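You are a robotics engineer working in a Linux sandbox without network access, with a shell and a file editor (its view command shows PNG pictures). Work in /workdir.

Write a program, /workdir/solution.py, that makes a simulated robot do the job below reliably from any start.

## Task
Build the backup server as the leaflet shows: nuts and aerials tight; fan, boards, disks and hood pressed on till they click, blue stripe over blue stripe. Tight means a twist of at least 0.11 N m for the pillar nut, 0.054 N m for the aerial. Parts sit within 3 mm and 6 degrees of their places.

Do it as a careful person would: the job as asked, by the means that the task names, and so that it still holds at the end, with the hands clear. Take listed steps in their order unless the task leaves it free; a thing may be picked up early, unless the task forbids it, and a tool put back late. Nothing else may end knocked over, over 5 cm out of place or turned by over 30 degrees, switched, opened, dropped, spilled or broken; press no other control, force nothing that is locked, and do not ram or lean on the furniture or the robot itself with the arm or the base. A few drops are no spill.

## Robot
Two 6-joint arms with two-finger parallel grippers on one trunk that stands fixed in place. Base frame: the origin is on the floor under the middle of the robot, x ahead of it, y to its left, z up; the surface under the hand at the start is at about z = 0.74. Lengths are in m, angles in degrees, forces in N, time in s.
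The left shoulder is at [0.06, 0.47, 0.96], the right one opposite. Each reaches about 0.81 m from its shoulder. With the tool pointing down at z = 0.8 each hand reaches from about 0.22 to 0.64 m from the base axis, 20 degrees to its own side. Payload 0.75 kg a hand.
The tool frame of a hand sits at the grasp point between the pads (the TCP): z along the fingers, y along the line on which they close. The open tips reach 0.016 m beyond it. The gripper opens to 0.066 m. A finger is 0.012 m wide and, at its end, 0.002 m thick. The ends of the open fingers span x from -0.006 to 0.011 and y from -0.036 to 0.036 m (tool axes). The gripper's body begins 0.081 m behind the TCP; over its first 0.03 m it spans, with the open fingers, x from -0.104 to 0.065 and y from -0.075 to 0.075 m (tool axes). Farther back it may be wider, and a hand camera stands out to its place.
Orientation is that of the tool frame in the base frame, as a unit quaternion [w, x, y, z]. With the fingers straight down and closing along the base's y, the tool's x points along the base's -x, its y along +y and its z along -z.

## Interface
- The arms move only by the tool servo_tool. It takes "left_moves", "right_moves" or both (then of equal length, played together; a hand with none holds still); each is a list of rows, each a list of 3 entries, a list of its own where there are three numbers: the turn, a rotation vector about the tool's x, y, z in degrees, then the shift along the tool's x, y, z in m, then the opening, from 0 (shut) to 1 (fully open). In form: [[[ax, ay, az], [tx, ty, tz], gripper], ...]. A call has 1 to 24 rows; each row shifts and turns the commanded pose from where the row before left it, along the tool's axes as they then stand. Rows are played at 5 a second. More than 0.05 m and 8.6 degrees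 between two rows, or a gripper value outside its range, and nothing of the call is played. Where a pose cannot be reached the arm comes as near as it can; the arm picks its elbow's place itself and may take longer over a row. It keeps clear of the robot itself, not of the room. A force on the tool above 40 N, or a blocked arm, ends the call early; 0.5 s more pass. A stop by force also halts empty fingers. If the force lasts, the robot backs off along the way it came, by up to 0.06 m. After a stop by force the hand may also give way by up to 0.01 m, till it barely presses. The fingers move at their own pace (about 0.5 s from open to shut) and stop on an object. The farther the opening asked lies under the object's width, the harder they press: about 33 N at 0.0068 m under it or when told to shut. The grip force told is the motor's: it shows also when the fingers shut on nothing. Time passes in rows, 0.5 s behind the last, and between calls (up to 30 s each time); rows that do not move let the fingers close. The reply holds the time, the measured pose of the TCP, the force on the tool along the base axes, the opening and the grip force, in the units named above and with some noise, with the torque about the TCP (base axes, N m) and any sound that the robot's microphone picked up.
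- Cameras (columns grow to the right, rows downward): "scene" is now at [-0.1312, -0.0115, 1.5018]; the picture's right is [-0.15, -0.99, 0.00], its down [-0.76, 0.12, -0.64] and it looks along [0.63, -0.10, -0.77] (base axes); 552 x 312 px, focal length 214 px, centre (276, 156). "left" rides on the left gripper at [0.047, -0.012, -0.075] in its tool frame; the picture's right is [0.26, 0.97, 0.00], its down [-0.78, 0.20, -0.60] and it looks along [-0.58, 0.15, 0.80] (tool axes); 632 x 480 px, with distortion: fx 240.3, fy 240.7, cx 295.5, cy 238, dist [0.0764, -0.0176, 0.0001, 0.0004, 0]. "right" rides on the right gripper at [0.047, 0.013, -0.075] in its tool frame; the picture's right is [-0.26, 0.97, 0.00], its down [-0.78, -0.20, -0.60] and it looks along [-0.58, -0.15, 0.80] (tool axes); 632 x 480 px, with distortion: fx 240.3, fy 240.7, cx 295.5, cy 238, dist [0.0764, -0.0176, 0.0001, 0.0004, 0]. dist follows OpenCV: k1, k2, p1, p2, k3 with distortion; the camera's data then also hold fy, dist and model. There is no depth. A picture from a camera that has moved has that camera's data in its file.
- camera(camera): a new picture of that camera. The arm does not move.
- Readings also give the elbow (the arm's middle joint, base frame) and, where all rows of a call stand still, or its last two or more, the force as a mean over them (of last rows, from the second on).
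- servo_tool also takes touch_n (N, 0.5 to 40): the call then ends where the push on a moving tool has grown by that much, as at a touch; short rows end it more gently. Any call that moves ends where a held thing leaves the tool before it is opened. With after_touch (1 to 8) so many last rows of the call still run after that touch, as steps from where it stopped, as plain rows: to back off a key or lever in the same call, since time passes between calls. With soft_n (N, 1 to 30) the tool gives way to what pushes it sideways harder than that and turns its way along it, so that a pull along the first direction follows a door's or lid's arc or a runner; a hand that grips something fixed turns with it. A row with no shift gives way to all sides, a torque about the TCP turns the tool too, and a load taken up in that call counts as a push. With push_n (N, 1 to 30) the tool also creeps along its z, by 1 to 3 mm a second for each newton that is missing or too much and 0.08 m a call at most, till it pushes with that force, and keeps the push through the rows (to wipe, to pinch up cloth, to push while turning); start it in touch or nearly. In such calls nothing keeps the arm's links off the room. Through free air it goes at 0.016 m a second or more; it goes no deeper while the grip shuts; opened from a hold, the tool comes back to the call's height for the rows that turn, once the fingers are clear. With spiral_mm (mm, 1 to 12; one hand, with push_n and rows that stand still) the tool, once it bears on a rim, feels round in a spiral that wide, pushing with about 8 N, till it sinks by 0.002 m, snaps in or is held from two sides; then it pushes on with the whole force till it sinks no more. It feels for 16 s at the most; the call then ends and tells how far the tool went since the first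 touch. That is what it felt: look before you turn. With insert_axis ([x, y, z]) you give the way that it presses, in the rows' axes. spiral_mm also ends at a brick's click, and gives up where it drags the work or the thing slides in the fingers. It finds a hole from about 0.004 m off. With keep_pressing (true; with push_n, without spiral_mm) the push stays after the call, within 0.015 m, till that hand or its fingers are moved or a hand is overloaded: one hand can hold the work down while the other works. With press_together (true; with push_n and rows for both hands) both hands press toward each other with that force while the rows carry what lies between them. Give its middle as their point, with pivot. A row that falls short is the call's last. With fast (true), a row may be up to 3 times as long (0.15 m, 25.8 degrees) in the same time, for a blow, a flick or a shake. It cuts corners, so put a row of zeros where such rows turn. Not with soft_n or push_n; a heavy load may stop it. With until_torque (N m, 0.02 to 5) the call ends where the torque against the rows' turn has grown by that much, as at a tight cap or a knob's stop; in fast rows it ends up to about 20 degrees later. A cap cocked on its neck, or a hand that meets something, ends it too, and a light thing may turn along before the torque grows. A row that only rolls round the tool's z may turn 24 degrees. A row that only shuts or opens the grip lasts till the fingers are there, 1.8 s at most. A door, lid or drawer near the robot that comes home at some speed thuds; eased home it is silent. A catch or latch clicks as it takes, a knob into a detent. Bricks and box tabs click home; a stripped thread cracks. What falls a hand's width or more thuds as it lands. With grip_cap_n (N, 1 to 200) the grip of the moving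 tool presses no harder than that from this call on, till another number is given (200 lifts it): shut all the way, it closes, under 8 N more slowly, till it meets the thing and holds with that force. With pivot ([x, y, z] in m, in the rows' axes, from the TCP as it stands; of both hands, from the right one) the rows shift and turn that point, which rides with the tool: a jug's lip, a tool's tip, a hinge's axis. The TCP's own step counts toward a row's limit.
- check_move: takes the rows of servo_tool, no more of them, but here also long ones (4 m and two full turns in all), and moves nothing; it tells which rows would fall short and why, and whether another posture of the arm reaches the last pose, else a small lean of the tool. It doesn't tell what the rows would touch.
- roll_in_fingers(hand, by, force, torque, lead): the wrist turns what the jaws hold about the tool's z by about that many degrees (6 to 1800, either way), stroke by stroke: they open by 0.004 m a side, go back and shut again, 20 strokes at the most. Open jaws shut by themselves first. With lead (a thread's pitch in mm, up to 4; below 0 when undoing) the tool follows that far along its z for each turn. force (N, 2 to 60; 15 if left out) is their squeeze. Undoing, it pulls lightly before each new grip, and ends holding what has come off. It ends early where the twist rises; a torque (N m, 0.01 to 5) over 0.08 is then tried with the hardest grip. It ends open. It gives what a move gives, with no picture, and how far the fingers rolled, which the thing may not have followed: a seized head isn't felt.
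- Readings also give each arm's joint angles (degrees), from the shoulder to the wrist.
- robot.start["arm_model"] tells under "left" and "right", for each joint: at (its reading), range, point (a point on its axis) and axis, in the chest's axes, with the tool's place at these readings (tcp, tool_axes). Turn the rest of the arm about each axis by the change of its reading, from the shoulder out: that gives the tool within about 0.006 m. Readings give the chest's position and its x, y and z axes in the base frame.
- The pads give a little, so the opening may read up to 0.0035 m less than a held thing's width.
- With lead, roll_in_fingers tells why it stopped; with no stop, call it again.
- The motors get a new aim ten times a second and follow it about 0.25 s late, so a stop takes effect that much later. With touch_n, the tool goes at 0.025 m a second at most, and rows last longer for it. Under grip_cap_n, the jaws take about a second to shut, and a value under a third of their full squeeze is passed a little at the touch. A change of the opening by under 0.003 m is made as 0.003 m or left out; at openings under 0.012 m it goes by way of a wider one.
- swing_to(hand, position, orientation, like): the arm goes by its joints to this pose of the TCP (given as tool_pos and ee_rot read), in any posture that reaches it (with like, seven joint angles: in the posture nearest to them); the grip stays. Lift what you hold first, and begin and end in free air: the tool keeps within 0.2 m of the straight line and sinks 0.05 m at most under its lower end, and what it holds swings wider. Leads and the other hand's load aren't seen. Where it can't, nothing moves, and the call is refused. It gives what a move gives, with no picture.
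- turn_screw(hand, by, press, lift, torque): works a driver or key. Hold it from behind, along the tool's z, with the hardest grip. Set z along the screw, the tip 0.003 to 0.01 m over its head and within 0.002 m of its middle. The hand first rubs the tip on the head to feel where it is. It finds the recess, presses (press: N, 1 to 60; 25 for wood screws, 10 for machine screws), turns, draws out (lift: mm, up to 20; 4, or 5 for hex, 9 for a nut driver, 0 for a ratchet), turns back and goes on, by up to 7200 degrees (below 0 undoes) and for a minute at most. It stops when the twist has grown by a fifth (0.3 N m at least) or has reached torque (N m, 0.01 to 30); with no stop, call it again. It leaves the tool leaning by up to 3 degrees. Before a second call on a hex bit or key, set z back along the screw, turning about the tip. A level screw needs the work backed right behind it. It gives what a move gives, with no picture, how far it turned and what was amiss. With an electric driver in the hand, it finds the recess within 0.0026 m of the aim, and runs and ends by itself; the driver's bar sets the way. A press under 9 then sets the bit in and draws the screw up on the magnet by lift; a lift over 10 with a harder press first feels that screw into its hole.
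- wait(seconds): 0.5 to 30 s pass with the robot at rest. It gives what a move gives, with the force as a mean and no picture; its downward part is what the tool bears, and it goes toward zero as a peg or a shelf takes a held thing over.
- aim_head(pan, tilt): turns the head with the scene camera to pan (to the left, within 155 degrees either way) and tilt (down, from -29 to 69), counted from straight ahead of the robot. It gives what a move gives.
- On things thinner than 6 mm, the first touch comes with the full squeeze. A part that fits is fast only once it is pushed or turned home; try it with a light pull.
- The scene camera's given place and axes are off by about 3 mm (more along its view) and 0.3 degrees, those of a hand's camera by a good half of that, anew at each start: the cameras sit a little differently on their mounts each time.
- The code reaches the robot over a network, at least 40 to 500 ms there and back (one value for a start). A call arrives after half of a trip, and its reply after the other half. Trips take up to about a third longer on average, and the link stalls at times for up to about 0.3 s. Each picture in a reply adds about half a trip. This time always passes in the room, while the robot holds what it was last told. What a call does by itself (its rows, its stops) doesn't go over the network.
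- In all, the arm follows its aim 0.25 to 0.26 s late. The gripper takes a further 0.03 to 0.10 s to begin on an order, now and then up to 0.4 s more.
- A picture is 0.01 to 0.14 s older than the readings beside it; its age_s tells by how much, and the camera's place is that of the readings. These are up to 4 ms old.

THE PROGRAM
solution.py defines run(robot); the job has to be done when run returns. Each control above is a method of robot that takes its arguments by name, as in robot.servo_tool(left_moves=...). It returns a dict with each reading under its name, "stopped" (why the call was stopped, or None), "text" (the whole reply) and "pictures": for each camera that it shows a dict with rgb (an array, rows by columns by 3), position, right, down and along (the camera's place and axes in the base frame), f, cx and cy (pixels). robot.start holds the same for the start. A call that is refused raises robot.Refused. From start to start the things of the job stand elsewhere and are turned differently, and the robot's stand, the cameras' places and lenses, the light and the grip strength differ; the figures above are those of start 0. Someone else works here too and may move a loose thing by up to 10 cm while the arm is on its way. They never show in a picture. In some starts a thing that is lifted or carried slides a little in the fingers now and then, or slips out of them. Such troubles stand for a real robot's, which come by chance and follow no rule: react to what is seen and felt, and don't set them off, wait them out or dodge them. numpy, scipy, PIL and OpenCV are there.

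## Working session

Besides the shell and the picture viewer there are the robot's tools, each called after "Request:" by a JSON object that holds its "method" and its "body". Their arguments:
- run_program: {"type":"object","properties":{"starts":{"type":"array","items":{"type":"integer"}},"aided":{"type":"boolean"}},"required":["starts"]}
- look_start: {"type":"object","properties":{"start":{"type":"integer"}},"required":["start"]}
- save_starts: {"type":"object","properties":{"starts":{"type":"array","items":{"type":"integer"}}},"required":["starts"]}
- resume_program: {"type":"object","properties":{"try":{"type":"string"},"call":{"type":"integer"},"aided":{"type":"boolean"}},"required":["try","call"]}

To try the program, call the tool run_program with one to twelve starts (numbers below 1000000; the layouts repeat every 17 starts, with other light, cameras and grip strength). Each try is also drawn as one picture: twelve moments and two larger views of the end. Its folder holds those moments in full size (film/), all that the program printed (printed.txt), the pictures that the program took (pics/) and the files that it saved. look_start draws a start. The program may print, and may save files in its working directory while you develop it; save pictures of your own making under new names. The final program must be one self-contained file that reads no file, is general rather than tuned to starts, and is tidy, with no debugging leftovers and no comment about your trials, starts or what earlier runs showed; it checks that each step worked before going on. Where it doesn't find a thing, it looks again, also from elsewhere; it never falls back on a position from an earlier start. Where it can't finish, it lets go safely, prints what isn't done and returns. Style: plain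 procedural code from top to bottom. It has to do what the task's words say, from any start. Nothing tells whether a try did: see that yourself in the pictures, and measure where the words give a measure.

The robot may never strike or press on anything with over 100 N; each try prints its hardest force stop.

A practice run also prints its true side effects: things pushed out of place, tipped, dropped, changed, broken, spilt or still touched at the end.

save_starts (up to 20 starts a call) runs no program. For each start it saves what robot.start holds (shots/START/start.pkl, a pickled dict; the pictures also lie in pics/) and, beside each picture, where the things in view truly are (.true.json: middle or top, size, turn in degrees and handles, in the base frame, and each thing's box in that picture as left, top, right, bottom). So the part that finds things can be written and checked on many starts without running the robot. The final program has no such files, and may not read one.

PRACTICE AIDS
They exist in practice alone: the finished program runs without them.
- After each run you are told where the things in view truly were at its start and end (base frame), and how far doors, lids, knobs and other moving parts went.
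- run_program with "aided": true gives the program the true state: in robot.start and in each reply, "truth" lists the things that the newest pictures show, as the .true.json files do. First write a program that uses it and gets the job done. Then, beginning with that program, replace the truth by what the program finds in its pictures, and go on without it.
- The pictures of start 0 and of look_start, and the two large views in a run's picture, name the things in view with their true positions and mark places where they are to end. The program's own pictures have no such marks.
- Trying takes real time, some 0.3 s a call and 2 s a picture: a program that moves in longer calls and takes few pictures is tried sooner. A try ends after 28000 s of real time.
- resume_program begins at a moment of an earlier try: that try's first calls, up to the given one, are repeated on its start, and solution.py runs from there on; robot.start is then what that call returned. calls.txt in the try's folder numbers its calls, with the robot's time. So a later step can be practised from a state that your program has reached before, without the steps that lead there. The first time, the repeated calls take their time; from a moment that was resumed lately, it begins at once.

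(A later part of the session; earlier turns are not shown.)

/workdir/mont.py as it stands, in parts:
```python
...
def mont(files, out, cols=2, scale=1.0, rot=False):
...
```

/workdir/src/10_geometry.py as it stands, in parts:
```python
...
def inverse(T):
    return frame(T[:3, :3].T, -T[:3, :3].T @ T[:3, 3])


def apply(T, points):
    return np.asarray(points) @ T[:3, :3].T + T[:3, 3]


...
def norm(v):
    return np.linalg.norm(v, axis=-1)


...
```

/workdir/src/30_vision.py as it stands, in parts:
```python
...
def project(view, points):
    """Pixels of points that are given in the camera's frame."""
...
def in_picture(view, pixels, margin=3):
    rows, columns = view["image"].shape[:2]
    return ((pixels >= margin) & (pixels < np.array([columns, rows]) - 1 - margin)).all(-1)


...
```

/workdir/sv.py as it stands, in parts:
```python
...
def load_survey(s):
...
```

```bash
cd /workdir && cat src/40_arms.py src/45_looking.py src/47_search.py
```

```text
# ---------------------------------------------------------------- moving the arms

# The joints sag under gravity and have a dead band, so each aim is set beyond its goal by both.
SAG = np.array([[0, 0, 0], [-2.5, -2.1, -0.55], [0, -2.0, -0.5], [0, 0, -2.0], [0, 0, -2.6], [0, 0, 0]]) * DEG
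DEAD_BAND = np.array([0.35, 0.15, 0.37, 0.14, 0.1, 0.28]) * DEG
BAND_PER_SAG = np.array([0, 0.55, 0, 0, 0, 0])
FULL_WIDTH = 0.066

ARMS = {}
SESSION = {}


class Trouble(Exception):
    """A step did not go as it should."""


def take_readings(reply):
    for hand in HANDS:
        joints = np.delete(reply[hand + "_joint angles"], 2) * DEG * JOINT_SIGNS[hand]
        slope = jacobian(hand, joints)[:3] * 0.035 * DEG
        gap = reply[hand + "_tool_pos"] - tool_pose(hand, joints)[:3, 3]
        joints += slope.T @ np.linalg.solve(slope @ slope.T + (0.08 * MM) ** 2 * np.eye(3), gap) * 0.035 * DEG
        ARMS[hand].update(joints=joints, width=reply[hand + "_width"], squeeze=reply[hand + "_grasp_force"],
                          force=np.array(reply[hand + "_wrist_force"]), torque=np.array(reply[hand + "_wrist_torque"]))
        stand_at(hand, joints)
    SESSION["text"] = reply.get("text", "")
    return reply


def sag(hand, joints):
    frames = joint_frames(hand, joints)
    elbow, wrist, tcp = frames[2][:3, 3], frames[3][:3, 3], apply(frames[5], HAND_LENGTH * Z)
    links = np.array([elbow - SHOULDERS[hand], wrist - elbow, tcp - wrist])
    axes = np.array([T[:3, :3] @ axis for T, axis in zip(frames, JOINT_AXES)])
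    return (SAG * (axes @ np.cross(links, -Z).T)).sum(1)


def lead(hand, joints, ways):
    """How far each aim must lie beyond its joint to move it this way (-1 or 1), or to leave it at rest (0)."""
    droop = sag(hand, joints)
    low, high = ARMS[hand]["slack"] + droop + np.outer((-1, 1), DEAD_BAND + BAND_PER_SAG * np.abs(droop))
    return (high + low) / 2 + ways * np.maximum(high - low, 0) / 2


def send(hand, aims, width=None, **options):
    """Leads the hand through these joint aims. Gives the reason if it was stopped on the way."""
    arm = ARMS[hand]
    arm["opening"] = arm["opening"] if width is None else float(np.clip(width / FULL_WIDTH, 0, 1))
    rows, last = [], arm["aim"]
    for aim in aims:
        whole = to_twist(inverse(tool_pose(hand, last)) @ tool_pose(hand, aim))
        count = 1 + int(max(norm(whole[:3]) / 0.045, norm(whole[3:]) / (8 * DEG), np.abs(aim - last).max() / (9 * DEG)))
        poses = [tool_pose(hand, joints) for joints in np.linspace(last, aim, count + 1)]
        steps = [to_twist(inverse(a) @ b) for a, b in zip(poses, poses[1:])]
        rows += [[(step[3:] / DEG).tolist(), step[:3].tolist(), arm["opening"]] for step in steps]
        last = aim
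    for first in range(0, len(rows), 24):
        reply = take_readings(SESSION["robot"].servo_tool(**{hand + "_moves": rows[first:first + 24]}, **options))
        if reply["stopped"]:
            arm["aim"] = arm["joints"]
            return reply["stopped"]
    arm["aim"] = last
    return None


def glide(hand, goal, rows, push=np.zeros(6), width=None):
    """Moves straight to these joint readings, at the end pushing with this wrench if something is in the way."""
    arm = ARMS[hand]
    start = arm["joints"]
    effect = norm(jacobian(hand, start).T * (1, 1, 1, 0.07, 0.07, 0.07))
    ways = np.sign(goal - start) * (np.abs(goal - start) * effect > 0.08 * MM)
    ahead = lead(hand, goal, ways)
    shares = np.sin(np.linspace(0, np.pi / 2, rows + 1)[1:])
    aims = [start + (goal - start) * share + ahead for share in shares]
    aims += [aims[-1] + jacobian(hand, goal).T @ push / STIFFNESS * share for share in (0.4, 0.8, 1, 1)[:4 if push.any() else 2]]
    return send(hand, aims, width), ways


def settle(hand, goal, tolerance=0.3 * MM, tries=8):
    """Brings the joint readings to the goal in free air, and learns the dead bands as it goes."""
    arm = ARMS[hand]
    for _ in range(tries):
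        start = arm["joints"]
        gap = norm(jacobian(hand, start) @ (goal - start) * (1, 1, 1, 0.07, 0.07, 0.07))
        if gap < tolerance:
            return True
        stopped, ways = glide(hand, goal, 2 + int(min(gap / (4 * MM), 6)))
        if stopped:
            raise Trouble("the " + hand + " hand met something")
        short = np.clip(goal - arm["joints"], -0.4 * DEG, 0.4 * DEG)
        stuck = (arm["joints"] - start) * ways < 0.25 * np.abs(goal - start)
        arm["slack"] += np.where([ways < 0, ways > 0], 0.7 * short + stuck * ways * 0.1 * DEAD_BAND, 0)
    return False


def swing(hand, joints):
    """A free move after which the aim is known exactly."""
    pose = tool_pose(hand, joints)
    x, y, z, w = Rotation.from_matrix(pose[:3, :3]).as_quat()
    like = np.insert(joints * JOINT_SIGNS[hand] / DEG, 2, 0)
    reply = take_readings(SESSION["robot"].swing_to(hand=hand, position=pose[:3, 3].tolist(), orientation=[w, x, y, z],
                                                    like=like.tolist()))
    ARMS[hand]["aim"] = ARMS[hand]["joints"] if reply["stopped"] else joints


def wake_arms(robot):
    SESSION.update(robot=robot)
    note_hands()
    for hand in HANDS:
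        ARMS[hand] = dict(opening=1.0, slack=np.zeros((2, 6)))
    take_readings(robot.start)
    for hand in HANDS:
        swing(hand, ARMS[hand]["joints"])


# ---------------------------------------------------------------- looking

def take_view(hand):
    view = make_view(SESSION["robot"].camera(camera=hand)["pictures"][hand])
    view.update(hand=hand, width=ARMS[hand]["width"], joints=joints_for(hand, view["told"] @ inverse(MOUNTS[hand])))
    ARMS[hand]["joints"] = view["joints"]
    stand_at(hand, view["joints"])
    return view


def bodies_in(view, but=None):
    """The fingers and all known things, with their poses in the camera's frame."""
    eye = inverse(pose_of(view["hand"] + " camera"))
    tool = eye @ pose_of(view["hand"])
    return ([(FINGERS[side], tool @ shift(y=side * view["width"] / 2)) for side in SIDES]
            + [(shape_of(name), eye @ pose_of(name)) for name in THINGS if name in NODES and name != but])


def take_in(view, name, fit, floor):
    """Lets the filter learn from a fit, but never more than `floor` allows."""
    soften = np.linalg.inv(np.eye(6) + fit["told"] @ floor)
    learn(view["hand"] + " camera", name, soften @ fit["told"], soften @ (fit["told"] + fit["trust"]) @ fit["twist"])


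def look_at_fingers(view):
    """The empty fingers tell how the camera sits on its mount."""
    tip, heel = np.array([8.54, 0.05, 16.66]), np.array([-1.85, 0.05, 16.66])
    lines = ((tip, heel, np.linspace(0.25, 0.75, 5)), (heel, np.array([-23.14, 5.72, -45]), np.linspace(0.04, 0.85, 30)),
             (tip, np.array([19.95, 30.21, -45]), np.linspace(0.04, 0.45, 30)))
    points = np.vstack([((a + np.outer(shares, b - a)) * MM + Y * view["width"] / 2) * (1, side, 1)
                        for side in SIDES for a, b, shares in lines])
    steps = np.vstack([np.tile(unit(b - a) * (1, side, 1) * MM, (len(shares), 1)) for side in SIDES for a, b, shares in lines])
    edges = dict(points=points, steps=steps, change=np.full((len(points), 3), 100.0), signed=np.zeros(len(points), bool))
    hand = view["hand"]
    pose, trust, twist = between(hand + " camera", hand), np.linalg.inv(doubt_between(hand + " camera", hand)), np.zeros(6)
    for reach in (9, 5, 3):
        twist, told, share = settle_twist(view, edges, pose, twist, trust, reach)
    if share > 0.5:
        take_in(view, hand, dict(twist=twist, told=told, trust=trust), spread(0.3, 0.3))


def fit_thing(view, name, extra=0):
    camera = view["hand"] + " camera"
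    doubt = doubt_between(camera, name) + spread(0.05, 0.05) + extra
    return fit_shape(view, shape_of(name), between(camera, name), doubt, bodies_in(view, name), pose_of(camera)[2, :3])


def notice(view, name, least=0.4):
    """Looks for a thing where it should be. True if it is there, False if not, None if this view cannot tell."""
    fit = fit_thing(view, name)
    if fit is None:
        return None
    if fit["share"] < least or fit["surprise"] > 6:
        return False
    shape = shape_of(name)
    take_in(view, name, fit, spread_about(frame(p=fit["edges"]["points"].mean(0)), 0.12, 0.012 / norm(shape["high"] - shape["low"])))
    return True


# ---------------------------------------------------------------- searching the table

CELL = 3 * MM
CELLS = np.stack(np.meshgrid(np.arange(0.14, 0.72, CELL), np.arange(-0.45, 0.60, CELL), indexing="ij"), -1)
LYING = {"nut": at(-20, 0, 4.95) @ spin(Y, 82.3 * DEG), "aerial": at(-40, 0, 7.1) @ spin(Y, 91.8 * DEG)}
# The colour that gives a thing away, the height at which it shows (mm), and the turns that its patch leaves open.
SIGNS = {"case": ("board", 10, (0, 180)), "hood": ("hood", 86, (0, 180)), "card holder": ("wood", 14, (0, 180)),
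         "peg holder": ("wood", 14, (0, 180)), "fan": ("red", 10, (0, 22, 45, 67)), "nut": ("brass", 8, (0, 180)),
         "heat sink": ("fins", 20, (0, 22, 45, 67, 90, 112, 135, 157)), "processor": ("board", 2, (0,)),
         "aerial": ("black", 8, (0, 180))}


def tint(rgb):
    """Redness, blueness and brightness, as logarithms against the table's colour."""
    level = np.log((np.asarray(rgb, np.float32) + 8) / (np.array(LOOKS["table"][0], np.float32) + 8))
    return np.stack([level[..., 0] - level[..., 1], level[..., 2] - level[..., 1], level[..., 1]], -1)


def likeness(view, look):
    """How much each pixel looks like this material, from 0 to 1."""
    if "tint" not in view:
        view["tint"] = tint(view["image"] / view["gain"].astype(np.float32))
    aim = tint(LOOKS["table" if look == "fins" else look][0])
    colour, strength = view["tint"][..., :2], norm(aim[:2])
    if strength < 0.2:
        off = (view["tint"] - aim) / (0.07 + 0.1 * strength, 0.07 + 0.1 * strength, {"table": 0.5, "hood": 0.3}.get(look, 0.7))
    else:
        along, across = colour @ aim[:2] / strength, colour @ (aim[1], -aim[0]) / strength
        off = np.dstack([np.log(np.maximum(along, 1e-3) / strength) / (0.45 if look == "wood" else 0.75),
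                         np.arctan2(across, along) / 0.25, (view["tint"][..., 2] - aim[2]) / 0.8])
    like = np.exp(-0.5 * (np.square(np.square(off))).sum(-1)).astype(np.float32)
    if look == "fins":
        grey = np.log(view["rgb"].mean(-1, dtype=np.float32) + 20)
        stripes = cv2.medianBlur(cv2.blur(np.abs(grey - cv2.medianBlur(grey, 5)), (3, 3)), 5)
        like = cv2.blur(like, (5, 5)) * np.clip(stripes / 0.04 - 0.5, 0, 1)
    return like


def camera_of(view):
    node = NODES[view["hand"]]
    return tool_pose(view["hand"], view["joints"] + node["offsets"]) @ NODES[view["hand"] + " camera"]["pose"]


def table_map(views, look, height):
    """For each cell of the table, the best likeness that any view shows at this height over it."""
    points = np.dstack([CELLS, np.full(CELLS.shape[:2], TABLE_Z + height)])
    best = np.zeros(CELLS.shape[:2], np.float32)
    for view in views:
        seen = apply(inverse(camera_of(view)), points)
        pixels = project(view, seen)
        best = np.maximum(best, sample(likeness(view, look), pixels) * (in_picture(view, pixels) & (seen[..., 2] > 0.05)))
    return best


def stencil(shape, rest, look):
    """The thing from above: positive where it has this look, negative on a band round that patch."""
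    corners = apply(rest, [shape["low"], shape["high"]])
    span = np.arange(-1, 1.001, 1 / int(np.abs(corners).max() * 1.5 / CELL + 7)) * int(np.abs(corners).max() * 1.5 / CELL + 7) * CELL
    inside = np.zeros((len(span), len(span)), np.uint8)
    for solid in shape["solids"]:
        if solid["look"] == look:
            outline = apply(rest, solid_corners(solid))[:, 1::-1] / CELL + len(span) // 2
            cv2.fillConvexPoly(inside, cv2.convexHull(np.round(outline * 16).astype(np.int32)), 1, shift=4)
    band = cv2.dilate(inside, np.ones((11, 11))) - cv2.dilate(inside, np.ones((3, 3)))
    return (inside / inside.sum() - band / band.sum()).astype(np.float32)


def likely_places(name, views, rest, count):
    """The poses on the table at which the views show the most of the thing's colour."""
    look, height, turns = SIGNS[kind_of(name)]
    found = table_map(views, look, height * MM)
    for other in THINGS:
        if other in NODES and other != name and not rides_on(other, "peg holder") and pose_of(other)[2, 3] < TABLE_Z + 0.05:
            local = apply(inverse(pose_of(other)), np.dstack([CELLS, np.full(found.shape, pose_of(other)[2, 3])]))
            if SIGNS.get(kind_of(other), ("",))[0] == look or kind_of(other) in ("hood", "disk"):
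                found[((local > shape_of(other)["low"] - CELL) & (local < shape_of(other)["high"] + CELL)).all(-1)] = 0
    kernel = stencil(shape_of(name), rest, look)
    yaws = np.arange(0, 180, 5 if len(turns) < 3 else 30)
    middle = (len(kernel) // 2,) * 2
    scores = np.array([cv2.filter2D(found, -1, cv2.warpAffine(kernel, cv2.getRotationMatrix2D(middle, float(yaw), 1), kernel.shape),
                                    borderType=cv2.BORDER_CONSTANT) for yaw in yaws])
    best, places = scores.max(0), []
    while len(places) < count and best.max() > 0.15:
        cell = np.unravel_index(best.argmax(), best.shape)
        places.append([flat(*CELLS[cell], (yaws[scores[:, cell[0], cell[1]].argmax()] + extra) * DEG) for extra in turns])
        best[norm(CELLS - CELLS[cell]) < 0.025] = 0
    return places


def recall(view):
    """Puts the hand, in thought, where it was when it took this view."""
    stand_at(view["hand"], view["joints"])
    return view


def shown(view, name):
    """How large a thing stands in a view, counting only what is not hidden."""
    eye, shape = inverse(camera_of(view)), shape_of(name)
    probes = np.array([(x, y, 0.8) for x in np.linspace(0, 1, 4) for y in np.linspace(0, 1, 4)])
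    points = apply(eye @ pose_of(name), shape["low"] + (shape["high"] - shape["low"]) * probes)
    clear = in_picture(view, project(view, points)) & (points[:, 2] > 0.02)
    others = bodies_in(recall(view), name)[:len(FINGERS) if name in HOLDERS else None]
    clear &= cast(points / points[:, 2:], others, eye[:3, 2])[0] > points[:, 2]
    return clear.mean() ** 2 * max(-unit(points.mean(0)) @ eye[:3, 2], 0) / norm(points.mean(0))


def best_first(views, name):
    worth = [shown(view, name) for view in views]
    return [views[i] for i in np.argsort(worth)[::-1] if worth[i] > 0.05 * max(worth)]


def support(view, name):
    """The share of a thing's edges that the view shows at their places."""
    eye = inverse(pose_of(recall(view)["hand"] + " camera"))
    pose = eye @ pose_of(name)
    edges = visible_edges(view, shape_of(name), pose, bodies_in(view), eye[:3, 2])
    if len(edges["points"]) < 8:
        return 0.25
    find_edges(view, edges, pose, 4)
    return edge_misfit(view, edges, pose, 2.5)[1].mean()


def lay(name, place, rest, shifts, turns):
    """Notes a thing as resting on the table; a holder is noted with its parts."""
    rolls = not np.allclose(rest, np.eye(4))
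    note(name, None, place @ rest,
         spread_about(inverse(rest), (shifts, shifts, 7 if rolls else 0.2), (0.1, 15 if rolls else 0.1, turns)))
    for part, (holder, store) in STORES.items():
        if holder == name:
            note(part, name, store, spread((0.5, 0.5, 0.2), 1.0))


def search(name, views, rest=np.eye(4)):
    """Looks for a thing anywhere on the table and notes it. False if no view shows it."""
    trials = []
    for places in likely_places(name, views, rest, 3):
        turns = 3 if name in HOLDERS + ("case", "hood") else 9
        lay(name, places[0], rest, 4, turns)
        for view in best_first(views, name)[:1]:
            for place in places:
                lay(name, place, rest, 4, turns)
                fit = fit_thing(recall(view), name)
                if fit is not None and fit["share"] > 0.3:
                    NODES[name]["pose"] = pose_of(view["hand"] + " camera") @ fit["pose"]
                    shares = [fit["share"]] + [support(view, part) for part in STORES if STORES[part][0] == name]
                    trials.append((np.mean(shares) * (1 - 5 / len(fit["edges"]["points"])), place, turns))
        if trials and max(trial[0] for trial in trials) > 0.62:
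            break
    score, place, turns = max(trials, key=lambda trial: trial[0], default=(0, None, None))
    if score < 0.36:
        NODES.pop(name, None)
        for part in STORES:
            if STORES[part][0] == name:
                NODES.pop(part, None)
        return False
    lay(name, place, rest, 4, turns)
    for view in best_first(views, name):
        notice(recall(view), name)
    return True


def think_again(views):
    """Goes through the views once more from the present estimate, which is now near enough for every fit."""
    DOUBT[:] = 0
    for hand in HANDS:
        loosen(hand, WOBBLE)
        loosen(hand + " camera", MOUNT_DOUBT)
        loosen(hand + " joints", 0.15 * OFFSETS_DOUBT)
        look_at_fingers(recall(next(view for view in views if view["hand"] == hand)))
    found = [name for name in THINGS if name in NODES and NODES[name]["parent"] is None]
    for name in found:
        rest = LYING.get(kind_of(name), np.eye(4))
        lay(name, pose_of(name) @ inverse(rest), rest, 4, 3)
    for name in found:
        for view in best_first(views, name):
            notice(recall(view), name)


def covered(name, margin):
    """The cells of the table that lie under a thing or within this margin of it."""
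    shape, pose = shape_of(name), pose_of(name)
    corners = apply(pose, shape["low"] + (shape["high"] - shape["low"]) * np.array(list(np.ndindex(2, 2, 2))))
    cells = np.zeros(CELLS.shape[:2], np.uint8)
    cv2.fillConvexPoly(cells, cv2.convexHull(np.round((corners[:, :2] - CELLS[0, 0])[:, ::-1] / CELL).astype(np.int32)), 1)
    return cv2.distanceTransform(1 - cells, cv2.DIST_L2, 5) * CELL <= margin


def map_the_table(views):
    """Notes for each cell how far it is from the table's edges and from things that are no part of the job."""
    bare = table_map(views, "table", 0) > 0.3
    under = np.any([covered(name, 0) for name in THINGS], axis=0)
    rows, columns = np.flatnonzero(under.any(1)), np.flatnonzero(under.any(0))
    SESSION["far"] = CELLS[rows[-1], 0, 0] + 0.01
    plain = cv2.morphologyEx(bare.astype(np.uint8), cv2.MORPH_OPEN, np.ones((13, 13))) > 0
    near = np.flatnonzero(plain[:, columns[0]:].mean(1) > 0.15)[0]
    right = np.flatnonzero(plain[near:].mean(0) > 0.04)[0]
    bare |= np.any([covered(name, 0.045 if name == "hood" else 0.02) for name in THINGS], axis=0)
    bare[:near] = bare[rows[-1]:] = bare[:, :right] = False
    bare = cv2.medianBlur(bare.astype(np.uint8), 5)
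    SESSION["bare"] = cv2.distanceTransform(np.pad(bare, 1), cv2.DIST_L2, 5)[1:-1, 1:-1] * CELL
```

```bash
cd /workdir && cat sv.py t_search.py exp/t_survey.py exp/t_drag.py dev.py full.py calib.py lay.py mont.py plot.py truth_tab.py; ls runs; ls runs/017_start23 runs/017_start23/pics
```

```text
from full import *
import time
RUNS={s:f'runs/016_start{s}' for s in range(9)}; RUNS.update({s:f'runs/017_start{s}' for s in (23,9,10,11,12,13,14,15,16)})
KIND={'server case':'case','server hood':'hood','slotted holder':'card holder','peg holder':'peg holder','cooling fan':'fan','pillar nut':'nut','heat sink':'heat sink','processor':'processor','aerial':'aerial','hard disk':'disk','memory module':'memory','wireless card':'wireless card'}
def load_survey(s):
    L=pickle.load(open(RUNS[s]+'/survey.pkl','rb')); V=[]; T={}
    for l in L:
        for t in l['truth']:
            if t['name'] in KIND: T[(KIND[t['name']],)+tuple(np.round(t['centre'],2))]=t
        if l['hand']=='scene': continue
        v=make_view(l['pic']); h=l['hand']; v.update(hand=h,width=l['width'],joints=joints_for(h,v['told']@inverse(MOUNTS[h]))); V.append(v)
    out={}
    for k,t in T.items(): out.setdefault(k[0],[]).append(t)
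    return V,out
from sv import *
def err(name,P,T):
    k=kind_of(name); c=apply(P,(shape_of(name)['low']+shape_of(name)['high'])/2)
    t=min(T[k],key=lambda t:norm(t['centre'][:2]-c[:2])); sym={'fan':90,'heat sink':180,'nut':360}.get(k,360)
    dy=(heading(P)/DEG-t['yaw']+sym/2)%sym-sym/2 if k!='nut' else np.arccos(P[2,2])/DEG-t['tilt']
    return '%d,%d,%d/%d'%(*np.round((c-t['centre'])*1000,0),round(dy))
def survey_offline(s):
    V,T=load_survey(s); note_hands()
    for h in HANDS: look_at_fingers(recall([v for v in V if v['hand']==h][0]))
    N=('case','hood','card holder','peg holder','fan','heat sink','nut 1','nut 2')
    ok=[search(name,V,LYING.get(kind_of(name),np.eye(4))) for name in N]
    think_again(V)
    return V,T,N,ok
if __name__=='__main__':
  ims=[]
  for s in map(int,sys.argv[1:]):
    t0=time.time(); V,T,N,ok=survey_offline(s)
    print(s,' '.join(n[:4]+':'+(err(n,pose_of(n),T) if o else 'MISSING') for n,o in zip(N,ok)),round(time.time()-t0),flush=True)
    if all(ok):
        map_the_table(V); pickle.dump((NODES,DOUBT,dict(SESSION)),open(f'/tmp/world{s}.pkl','wb'))
import pickle
def camera_at(x,y,z,tip,swivel=0):
    a=tip*DEG
    return frame(turn(Z,swivel*DEG)@np.array([[0,np.cos(a),np.sin(a)],[1,0,0],[0,np.sin(a),-np.cos(a)]]),(x,y,z))
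def run(robot):
    wake_arms(robot)
    L=[]
    def go(h,T):
        q=joints_for(h,T); q0=ARMS[h]['joints']
        n=2+int(np.abs(q-q0).max()/(8*DEG))
        r=glide(h,q,n)[0]
        if r: print('stop',r)
    park={h:frame(DOWN,(0.28,s*0.47,1.02)) for h,s in zip(HANDS,(1,-1))}
    go('right',park['right'])
    for h,rows in (('left',((0.30,0.13,1.09,22,0),(0.31,0.10,1.12,48,-10),(0.33,0.33,1.12,50,5),(0.29,0.32,1.13,28,0))),('right',((0.30,-0.13,1.09,20,0),(0.28,-0.06,1.12,38,10),(0.34,-0.14,1.12,52,0)))):
        for x,y,z,tip,sw in rows:
            go(h,camera_at(x,y,z,tip,sw)@inverse(MOUNTS[h]))
            r=robot.camera(camera=h)
            L.append(dict(hand=h,pic=r['pictures'][h],width=ARMS[h]['width'],joints=ARMS[h]['joints'],truth=r.get('truth')))
        go(h,park[h])
    r=robot.camera(camera='scene'); L.append(dict(hand='scene',pic=r['pictures']['scene'],truth=r.get('truth')))
    pickle.dump(L,open('survey.pkl','wb'))
def run(robot):
    wake_arms(robot)
    th=[t for t in (robot.start['truth']['things'] if isinstance(robot.start['truth'],dict) else robot.start['truth']) if t['name']=='server case'][0]
    C=flat(*th['centre'][:2],th['yaw']*DEG)
    h='left'
    def P(x,y,z): return frame(turn(Z,-0.5)@DOWN, apply(C,np.array([x,y,z])*MM))
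    def go(T,rows=8,**k):
        q=joints_for(h,T); r=glide(h,q,rows,**k)[0]
        print(r, np.round(tool_pose(h,ARMS[h]['joints'])[:3,3]-T[:3,3],4), ARMS[h]['force'], SESSION['text'][-100:] if r else '')
    go(P(-5,-55,130),12,width=0)
    go(P(-5,-55,60)); 
    go(P(-5,-55,29))
    for y in (-75,-95,-115,-135,-155): go(P(-5,y,29),5)
    go(P(-5,-150,130))
    robot.camera(camera='scene')
import sys, json, glob, pickle, os
sys.path.insert(0,'/workdir')
for _f in sorted(glob.glob('/workdir/src/[1-3]*.py')): exec(compile(open(_f).read(),_f,'exec'))
np.set_printoptions(precision=3, suppress=True, linewidth=200)
def loadpic(f):
    c=json.load(open(f+'.json')); c['rgb']=cv2.imread(f+'.png')[...,::-1].copy(); return c
def draw(view, items, scale=2, box=None, width=1.0):
    im=cv2.resize(view['rgb'][...,::-1],None,fx=scale,fy=scale,interpolation=cv2.INTER_CUBIC)
    for e,pose in items:
        if not len(e['points']): continue
        px=project(view,apply(pose,e['points']))
        w=edge_misfit(view,e,pose,width)[1] if 'places' in e else np.ones(len(px))
        for p,ww in zip(px,w):
            cv2.circle(im,tuple(int(v) for v in np.round((p+0.5)*scale*8-4)),8,(0,255,0) if ww>0.3 else (255,0,255),-1,cv2.LINE_AA,3)
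    if box: im=im[int(box[1]*scale):int(box[3]*scale),int(box[0]*scale):int(box[2]*scale)]
    return im
from mont import mont
from dev import *
for _f in sorted(glob.glob('/workdir/src/[4-9]*.py')): exec(compile(open(_f).read(),_f,'exec'))
from plot import panel
from dev import *
from base_explore import reading
import time
MOUNT={'left':frame(Rotation.from_rotvec([-0.54422, -0.41868, 1.26413]).as_matrix(),np.array([47.05,-12.49,-74.65])*MM),'right':frame(Rotation.from_rotvec([-0.44837, -0.58196, 1.75971]).as_matrix(),np.array([47.19,12.24,-75.77])*MM)}
def fingers(h,w): return [(FINGERS[s],inverse(MOUNT[h])@shift(y=s*w/2)) for s in (-1,1)]
def truth(start):
    out={}
    for t in json.load(open(f'shots/{start}/pics/000_scene.true.json'))['things']:
        n=t['name']; k=0
        while n+str(k) in out: k+=1
        out[n+str(k)]=t
    return out
def tpose(t,z=None): return flat(*t['centre'][:2],t['yaw']*DEG,t['foot_top_z'][0] if z is None else z)
def pics(runs):
    out=[]
    for run in runs:
        st=int(run.split('start')[1])
        for l in pickle.load(open(f'runs/{run}/log.pkl','rb')):
            h=l[0]
            if h=='scene': continue
            v=make_view(l[2]['pictures'][h]); v.update(h=h,w=l[1][h+'_width'],start=st,run=run,read=reading(l[1],h),cmd=l[3],cam=v['told']); out.append(v)
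    return out
def camdoubt(v,T,a=2*DEG,b=5*MM):
    A=adjoint(inverse(T)@v['cam']); return A@np.diag([b**2]*3+[a**2]*3)@A.T
def others(v,name,pose,T,SH):
    C=pose@inverse(T); tr=truth(v['start']); out=[]
    for n,t in tr.items():
        if n!=name and n[:-1] in SH and t['tilt']==0: out.append((SH[n[:-1]],C@tpose(t)))
    return out
def calibrate(build,P,items,SH={},iters=6,fixed=(),prior=3.0,minshare=0.35,first=(2*DEG,5*MM),fixR=None):
    """items: list of [view,name,T_world,pose or None]"""
    names=[n for n in P if n not in fixed]; P0=dict(P)
    for it in range(iters):
        shape=make_shape(build(P)); H=np.eye(len(names))/prior**2*0.2; b=np.zeros(len(names))
        base=build(P); M=np.array([[s['middle'],s['half']] for s in base])
        dM=[(np.array([[s['middle'],s['half']] for s in build({**P,n:P[n]+0.01})])-M)/0.01 for n in names]
        sh=[]
        for item in items:
            v,name,T,pose=item[:4]
            if pose is None: pose=inverse(v['cam'])@T; D=camdoubt(v,T,*first)
            else: D=np.diag([(2*MM)**2]*3+[(1*DEG)**2]*3)*(1 if it<3 else 0.3)
            if fixR and item[3] is not None:
                pose=frame((inverse(v['cam'])@T)[:3,:3],pose[:3,3]); D=np.diag([(2*MM)**2]*3+[fixR**2]*2+[DEG**2])
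            f=fit_shape(v,shape,pose,D,fingers(v['h'],v['w'])+others(v,name,pose,T,SH),v['cam'][2,:3])
            item[4:]=[f]
            if f is None: continue
            if f['share']>minshare: item[3]=f['pose']
            if f['share']<minshare or len(f['edges']['points'])<40: item[3]=None; continue
            sh.append(f['share']); e=f['edges']
            wd=3 if it<iters/3 else 1.8 if it<iters*2/3 else 1
            find_edges(v,e,f['pose'],8 if it<iters/2 else 3)
            g,w,J=edge_misfit(v,e,f['pose'],wd)
            u=(e['points']-M[e['owner'],0])/M[e['owner'],1]
            Jp=np.stack([((d[e['owner'],0]+u*d[e['owner'],1])*J[:,:3]).sum(1) for d in dM],1)
            A=J.T@(J*w[:,None])+np.linalg.inv(D)*(0.02 if not fixR else np.array([0.001]*3+[1,1,.01])); B=J.T@(Jp*w[:,None])
            H+=Jp.T@(Jp*w[:,None])-B.T@np.linalg.solve(A,B); b+=Jp.T@(w*g)-B.T@np.linalg.solve(A,J.T@(w*g))
        d=np.linalg.solve(H,b); 
        for n,x in zip(names,d): P[n]=round(P[n]+float(np.clip(x*1.3,-1.5,1.5)),2)
        print(it,len(sh),'/',len(items),'share',np.round(np.mean(sh),3),'step',np.abs(d).max().round(2),flush=True)
    sd=np.sqrt(np.diag(np.linalg.inv(H)))
    print(P); print('loose',{n:round(float(x),2) for n,x in zip(names,sd) if x>0.2})
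def show(items,idx,out='v/a.png',box=(60,0,540,280),scale=2,cols=2):
    mont([draw(items[i][0],[(items[i][4]['edges'],items[i][4]['pose'])] if items[i][4] else [],scale,box) for i in idx],out,cols,1)
from calib import *
def layout_image(things,label='',extra=None,sc=700):
    W,H=int(0.9*sc),int(0.62*sc)
    im=np.full((H,W,3),255,np.uint8)
    px=lambda p:(int((0.5-p[1])*sc),int((0.75-p[0])*sc))
    for sy,c in((0.47,(255,0,0)),(-0.47,(0,0,255))):
        for r in(0.59,0.675): cv2.circle(im,px((0.06,sy)),int(r*sc),c,1,cv2.LINE_AA)
    for t in things:
        n=t['name']; a,b=np.array(t['size'][:2])/2
        T=flat(*t['centre'][:2],t['yaw']*DEG)
        col={'server case':(0,120,0),'cooling fan':(0,0,200),'pillar nut':(0,160,220),'server hood':(120,120,120)}.get(n,(0,0,0))
        if n=='pillar nut':
            cv2.circle(im,px(t['centre']),int(0.017*sc),col,2); continue
        cv2.polylines(im,[np.array([px(p) for p in apply(T,[[a,b,0],[-a,b,0],[-a,-b,0],[a,-b,0]])])],True,col,1,cv2.LINE_AA)
        if n=='server case':
            for y in(-.044,.044): cv2.circle(im,px(apply(T,[-.033,y,0])),3,col,-1)
            cv2.line(im,px(apply(T,[-.03,-b,0])),px(apply(T,[.03,-b,0])),(255,0,0),3)
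        if n=='server hood': cv2.line(im,px(apply(T,[-.03,-b,0])),px(apply(T,[.03,-b,0])),(255,0,0),3)
    cv2.putText(im,label,(5,25),0,0.8,(0,0,0),2); cv2.rectangle(im,(0,0),(W-1,H-1),(0,0,0),1)
    return im
if __name__=='__main__':
    mont([layout_image(list(truth(s).values()),str(s),sc=540) for s in range(17)],'v/a.png',4,1)
import sys, cv2, numpy as np
def mont(files, out, cols=2, scale=1.0, rot=False):
    ims=[cv2.imread(f) if isinstance(f,str) else f for f in files]
    if rot: ims=[i[::-1,::-1] for i in ims]
    ims=[cv2.resize(i,None,fx=scale,fy=scale,interpolation=cv2.INTER_CUBIC) for i in ims]
    h=max(i.shape[0] for i in ims); w=max(i.shape[1] for i in ims)
    rows=(len(ims)+cols-1)//cols
    M=np.zeros((rows*h,cols*w,3),np.uint8)
    for k,i in enumerate(ims):
        M[(k//cols)*h:(k//cols)*h+i.shape[0],(k%cols)*w:(k%cols)*w+i.shape[1]]=i
    cv2.imwrite(out,M)
if __name__=='__main__':
    mont(sys.argv[4:],sys.argv[1],int(sys.argv[2]),float(sys.argv[3]))
def crops(run, items, out, cols=2, scale=2.0):
    ims=[]
    for it in items:
        n,box=(it,None) if isinstance(it,str) else it
        im=cv2.imread(f'runs/{run}/pics/{n}.png')
        if box: im=im[box[1]:box[3],box[0]:box[2]]
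        ims.append(im)
    mont(ims,out,cols,scale)
import numpy as np, cv2
from mont import mont
COL=dict(r=(0,0,255),b=(255,0,0),m=(255,0,255),c=(200,160,0),g=(0,150,0),k=(0,0,0),y=(0,170,220))
def panel(series,xlim=None,ylim=None,W=300,H=260,title=''):
    im=np.full((H,W,3),255,np.uint8)
    xs=np.concatenate([np.ravel(s[0]) for s in series]); ys=np.concatenate([np.ravel(s[1]) for s in series])
    xlim=xlim or (xs.min(),xs.max()+1e-9); ylim=ylim or (ys.min(),ys.max()+1e-9)
    px=lambda x,y:(int(35+(x-xlim[0])/(xlim[1]-xlim[0])*(W-42)),int(H-18-(y-ylim[0])/(ylim[1]-ylim[0])*(H-34)))
    for lim,ax in((xlim,0),(ylim,1)):
        st=10**np.floor(np.log10((lim[1]-lim[0])/2.5)); st*=5 if (lim[1]-lim[0])/st>16 else 2 if (lim[1]-lim[0])/st>7 else 1
        for t in np.arange(np.ceil(lim[0]/st)*st,lim[1]+1e-9,st):
            a,b=(px(t,ylim[0]),px(t,ylim[1])) if ax==0 else (px(xlim[0],t),px(xlim[1],t))
            cv2.line(im,a,b,(210,)*3); cv2.putText(im,'%g'%round(t,5),(a[0]-10,H-4) if ax==0 else (0,a[1]+4),0,0.35,(0,0,0))
    for s in series:
        P=[px(x,y) for x,y in zip(np.ravel(s[0]),np.ravel(s[1]))]
        if '-' in s[2]: cv2.polylines(im,[np.array(P)],False,COL[s[2][0]],1,cv2.LINE_AA)
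        for p in P: cv2.circle(im,p,3 if 'o' in s[2] else 1,COL[s[2][0]],1 if 'o' in s[2] else -1)
    cv2.putText(im,title,(40,11),0,0.4,(0,0,0))
    return im
import json,sys,pickle
for s in range(17):
    t=json.load(open(f'shots/{s}/pics/000_scene.true.json'))
    d=pickle.load(open(f'shots/{s}/start.pkl','rb'))
    print('== start',s, d['left_tool_pos'], d['right_tool_pos'], d['head pan, tilt'], d['pictures']['scene']['position'], d['chest position'])
    for th in t['things']:
        print('  %-15s'%th['name'],th['centre'],th['yaw'],th['tilt'],th['size'] if s==0 else '', {k:v for k,v in th.items() if k not in ('name','centre','yaw','tilt','size','box','foot_top_z')} or '')
002_start1
003_start0
004_start0
005_start0
006_start10
006_start6
008_start0
008_start6
009_start0
009_start23
010_start0
011_start1
011_start24
012_start0
013_start0
014_start40
015_start8
016_start0
016_start1
016_start2
016_start3
016_start4
016_start5
016_start6
016_start7
016_start8
017_start10
017_start11
017_start12
017_start13
017_start14
017_start15
017_start16
017_start23
017_start9
runs/017_start23:
calls.txt
film
film.png
pics
printed.txt
solution.py
survey.pkl

runs/017_start23/pics:
000_left.json
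000_left.png
000_right.json
000_right.png
000_scene.json
000_scene.png
006_left.json
006_left.png
008_left.json
008_left.png
011_left.json
011_left.png
014_left.json
014_left.png
018_right.json
018_right.png
020_right.json
020_right.png
022_right.json
022_right.png
025_scene.json
025_scene.png
```

```bash
cd /workdir && python3 lay.py && python3 truth_tab.py | head -60
```

```text
== start 0 [0.3205, 0.1493, 1.047] [0.2734, -0.0926, 1.0778] [-8.7, 50.3] [-0.1312 -0.0115  1.5018] [0.0001, 0.0, 0.9599]
  server case     [0.513, -0.009, 0.757] -96.0 0 [0.197, 0.147, 0.033] 
  processor       [0.313, -0.097, 0.764] -91.0 0 [0.038, 0.038, 0.005] 
  heat sink       [0.309, 0.056, 0.753] -94.0 0 [0.046, 0.104, 0.026] 
  pillar nut      [0.382, -0.076, 0.747] 24.0 82 [0.016, 0.016, 0.034] 
  pillar nut      [0.234, -0.302, 0.747] -164.0 82 [0.016, 0.016, 0.034] 
  cooling fan     [0.331, -0.012, 0.746] -92.0 0 [0.046, 0.046, 0.012] 
  memory module   [0.359, 0.196, 0.769] -85.0 0 [0.004, 0.07, 0.03] 
  memory module   [0.363, 0.153, 0.769] -85.0 0 [0.004, 0.07, 0.03] 
  wireless card   [0.298, 0.17, 0.77] -85.0 0 [0.03, 0.004, 0.032] 
  hard disk       [0.476, 0.206, 0.789] -85.0 0 [0.01, 0.1, 0.07] 
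  hard disk       [0.479, 0.162, 0.789] -85.0 0 [0.01, 0.1, 0.07] 
  server hood     [0.461, -0.218, 0.792] -2.0 0 [0.197, 0.147, 0.104] 
  aerial          [0.312, -0.234, 0.796] -91.0 0 [0.014, 0.014, 0.085] 
  aerial          [0.311, -0.279, 0.796] -91.0 0 [0.014, 0.014, 0.085] 
  slotted holder  [0.41, 0.178, 0.754] -85.0 0 [0.09, 0.265, 0.028] 
  peg holder      [0.312, -0.184, 0.751] -91.0 0 [0.23, 0.05, 0.022] 
== start 1 [0.3258, 0.1393, 1.0504] [0.3349, -0.1093, 0.9769] [-15.1, 46.8] [-0.1299 -0.0208  1.5065] [-0.0002, -0.0, 0.96]
  server case     [0.557, -0.016, 0.757] -83.0 0  
  processor       [0.338, -0.078, 0.764] -98.0 0  
  heat sink       [0.387, 0.008, 0.753] -95.0 0  
  pillar nut      [0.323, -0.147, 0.761] 60.0 82  
  pillar nut      [0.353, -0.249, 0.747] -175.0 83  
  cooling fan     [0.372, 0.125, 0.746] -19.0 0  
  memory module   [0.462, 0.257, 0.769] -95.0 0  
  memory module   [0.458, 0.213, 0.769] -95.0 0  
  wireless card   [0.397, 0.241, 0.77] -95.0 0  
  hard disk       [0.578, 0.247, 0.789] -95.0 0  
  hard disk       [0.575, 0.203, 0.789] -95.0 0  
  server hood     [0.524, -0.247, 0.792] 2.0 0  
  aerial          [0.319, -0.214, 0.796] -98.0 0  
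  aerial          [0.312, -0.258, 0.796] -98.0 0  
  peg holder      [0.326, -0.164, 0.751] -98.0 0  
  slotted holder  [0.509, 0.231, 0.754] -95.0 0  
== start 2 [0.3518, 0.2262, 1.0438] [0.3406, -0.0914, 1.0293] [10.7, 45.1] [-0.1271  0.0151  1.509 ] [0.0, -0.0, 0.96]
  server case     [0.599, 0.05, 0.757] 0.0 0  
  processor       [0.357, -0.026, 0.764] -88.0 0  
  heat sink       [0.442, 0.122, 0.753] -6.0 0  
  pillar nut      [0.567, 0.16, 0.747] 75.0 82  
  pillar nut      [0.338, 0.152, 0.747] -118.0 82  
  cooling fan     [0.365, 0.057, 0.746] 8.0 0  
  memory module   [0.487, 0.291, 0.769] -84.0 0  
  memory module   [0.492, 0.247, 0.769] -84.0 0  
  wireless card   [0.427, 0.263, 0.77] -84.0 0  
  hard disk       [0.604, 0.302, 0.789] -84.0 0  
  hard disk       [0.608, 0.258, 0.789] -84.0 0  
  server hood     [0.569, -0.158, 0.792] -23.0 0  
  aerial          [0.361, -0.163, 0.796] -88.0 0  
  aerial          [0.363, -0.208, 0.796] -88.0 0  
  peg holder      [0.36, -0.113, 0.751] -88.0 0  
  slotted holder  [0.539, 0.274, 0.754] -84.0 0  
== start 3 [0.3738, 0.266, 1.0084] [0.3419, -0.0846, 0.9853] [-11.3, 55.0] [-0.1363 -0.0141  1.4956] [-0.0, 0.0, 0.9599]
  server case     [0.547, 0.045, 0.757] -92.0 0  
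  processor       [0.318, -0.053, 0.764] -82.0 0  
  heat sink       [0.342, 0.106, 0.753] -90.0 0  
  pillar nut      [0.394, 0.161, 0.747] -158.0 83  
  pillar nut      [0.382, -0.191, 0.747] 4.0 82  
  cooling fan     [0.413, -0.054, 0.746] -97.0 0  
  memory module   [0.431, 0.277, 0.769] -95.0 0  
  memory module   [0.427, 0.233, 0.769] -95.0 0  
```

View /workdir/start0/pics/000_scene.png

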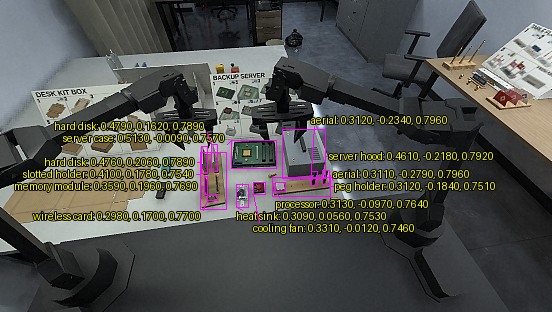

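View /workdir/v/a.png

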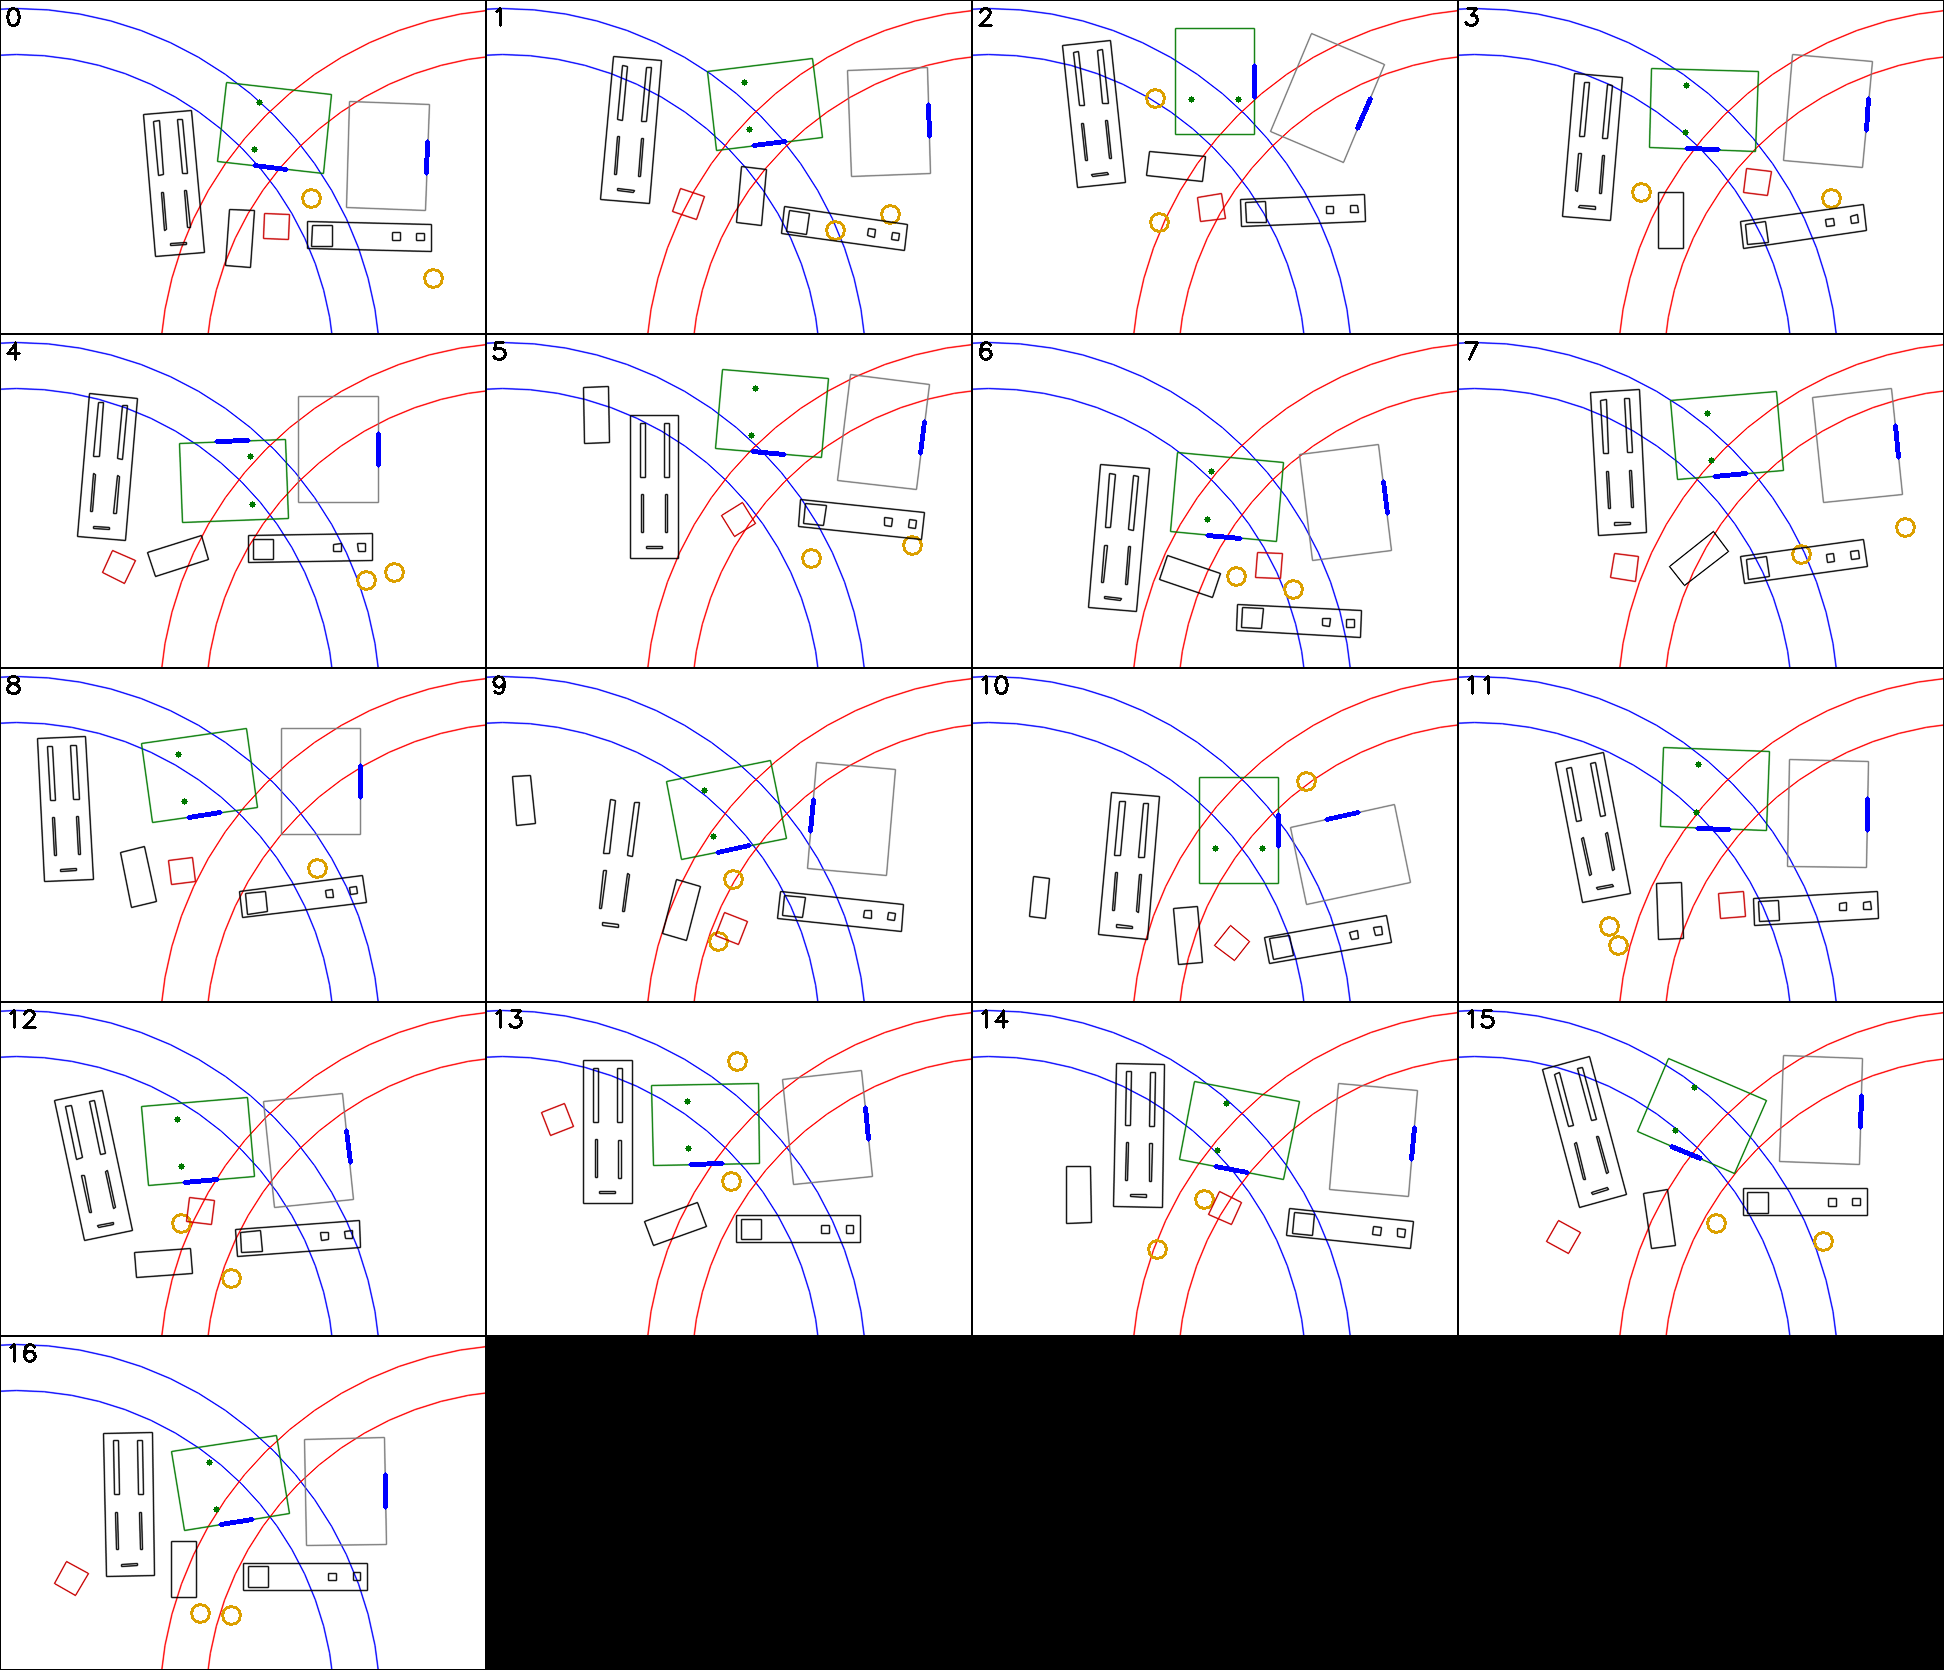

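```bash
cd /workdir && cat > c_nut.py <<'EOF'
from sv import *
ims=[]
for s in (23,0,1,5,7,9,12,13):
    V,T=load_survey(s)
    for t in T['nut'][:2]:
        best=None
        for v in V:
            p=apply(inverse(v['told']),t['centre']); px=project(v,p)
            if in_picture(v,px,30) and px[1]<260 and (best is None or norm(p)<best[0]): best=(norm(p),v,px)
        if best:
            _,v,px=best; x,y=px.astype(int); im=cv2.getRectSubPix(v['rgb'][...,::-1].copy(),(70,70),(float(x),float(y)))
            im=cv2.resize(im,None,fx=4,fy=4,interpolation=cv2.INTER_CUBIC); cv2.putText(im,'%d t%d z%.3f'%(s,t['tilt'],t['centre'][2]),(3,15),0,0.5,(255,255,255),1); ims.append(im)
mont(ims,'v/a.png',6,1)
print(T['nut'])
EOF
python3 c_nut.py; ls runs/005_start0/pics | head -50 | tr '\n' ' '
```

```text
[{'name': 'pillar nut', 'centre': [0.417, 0.046, 0.747], 'size': [0.016, 0.016, 0.034], 'yaw': -6.0, 'tilt': 82, 'foot_top_z': [0.737, 0.757]}, {'name': 'pillar nut', 'centre': [0.64, 0.035, 0.747], 'size': [0.016, 0.016, 0.034], 'yaw': -137.0, 'tilt': 82, 'foot_top_z': [0.734, 0.76]}]
000_left.json 000_left.png 000_right.json 000_right.png 000_scene.json 000_scene.png 003_right.json 003_right.png 006_right.json 006_right.png 008_right.json 008_right.png 010_right.json 010_right.png 013_right.json 013_right.png 015_right.json 015_right.png 019_right.json 019_right.png 021_right.json 021_right.png 024_right.json 024_right.png 026_right.json 026_right.png 030_right.json 030_right.png 032_right.json 032_right.png 034_right.json 034_right.png 037_right.json 037_right.png 039_right.json 039_right.png 042_right.json 042_right.png 044_right.json 044_right.png 046_right.json 046_right.png 049_right.json 049_right.png 051_right.json 051_right.png 054_right.json 054_right.png 058_left.json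 058_left.png 
```

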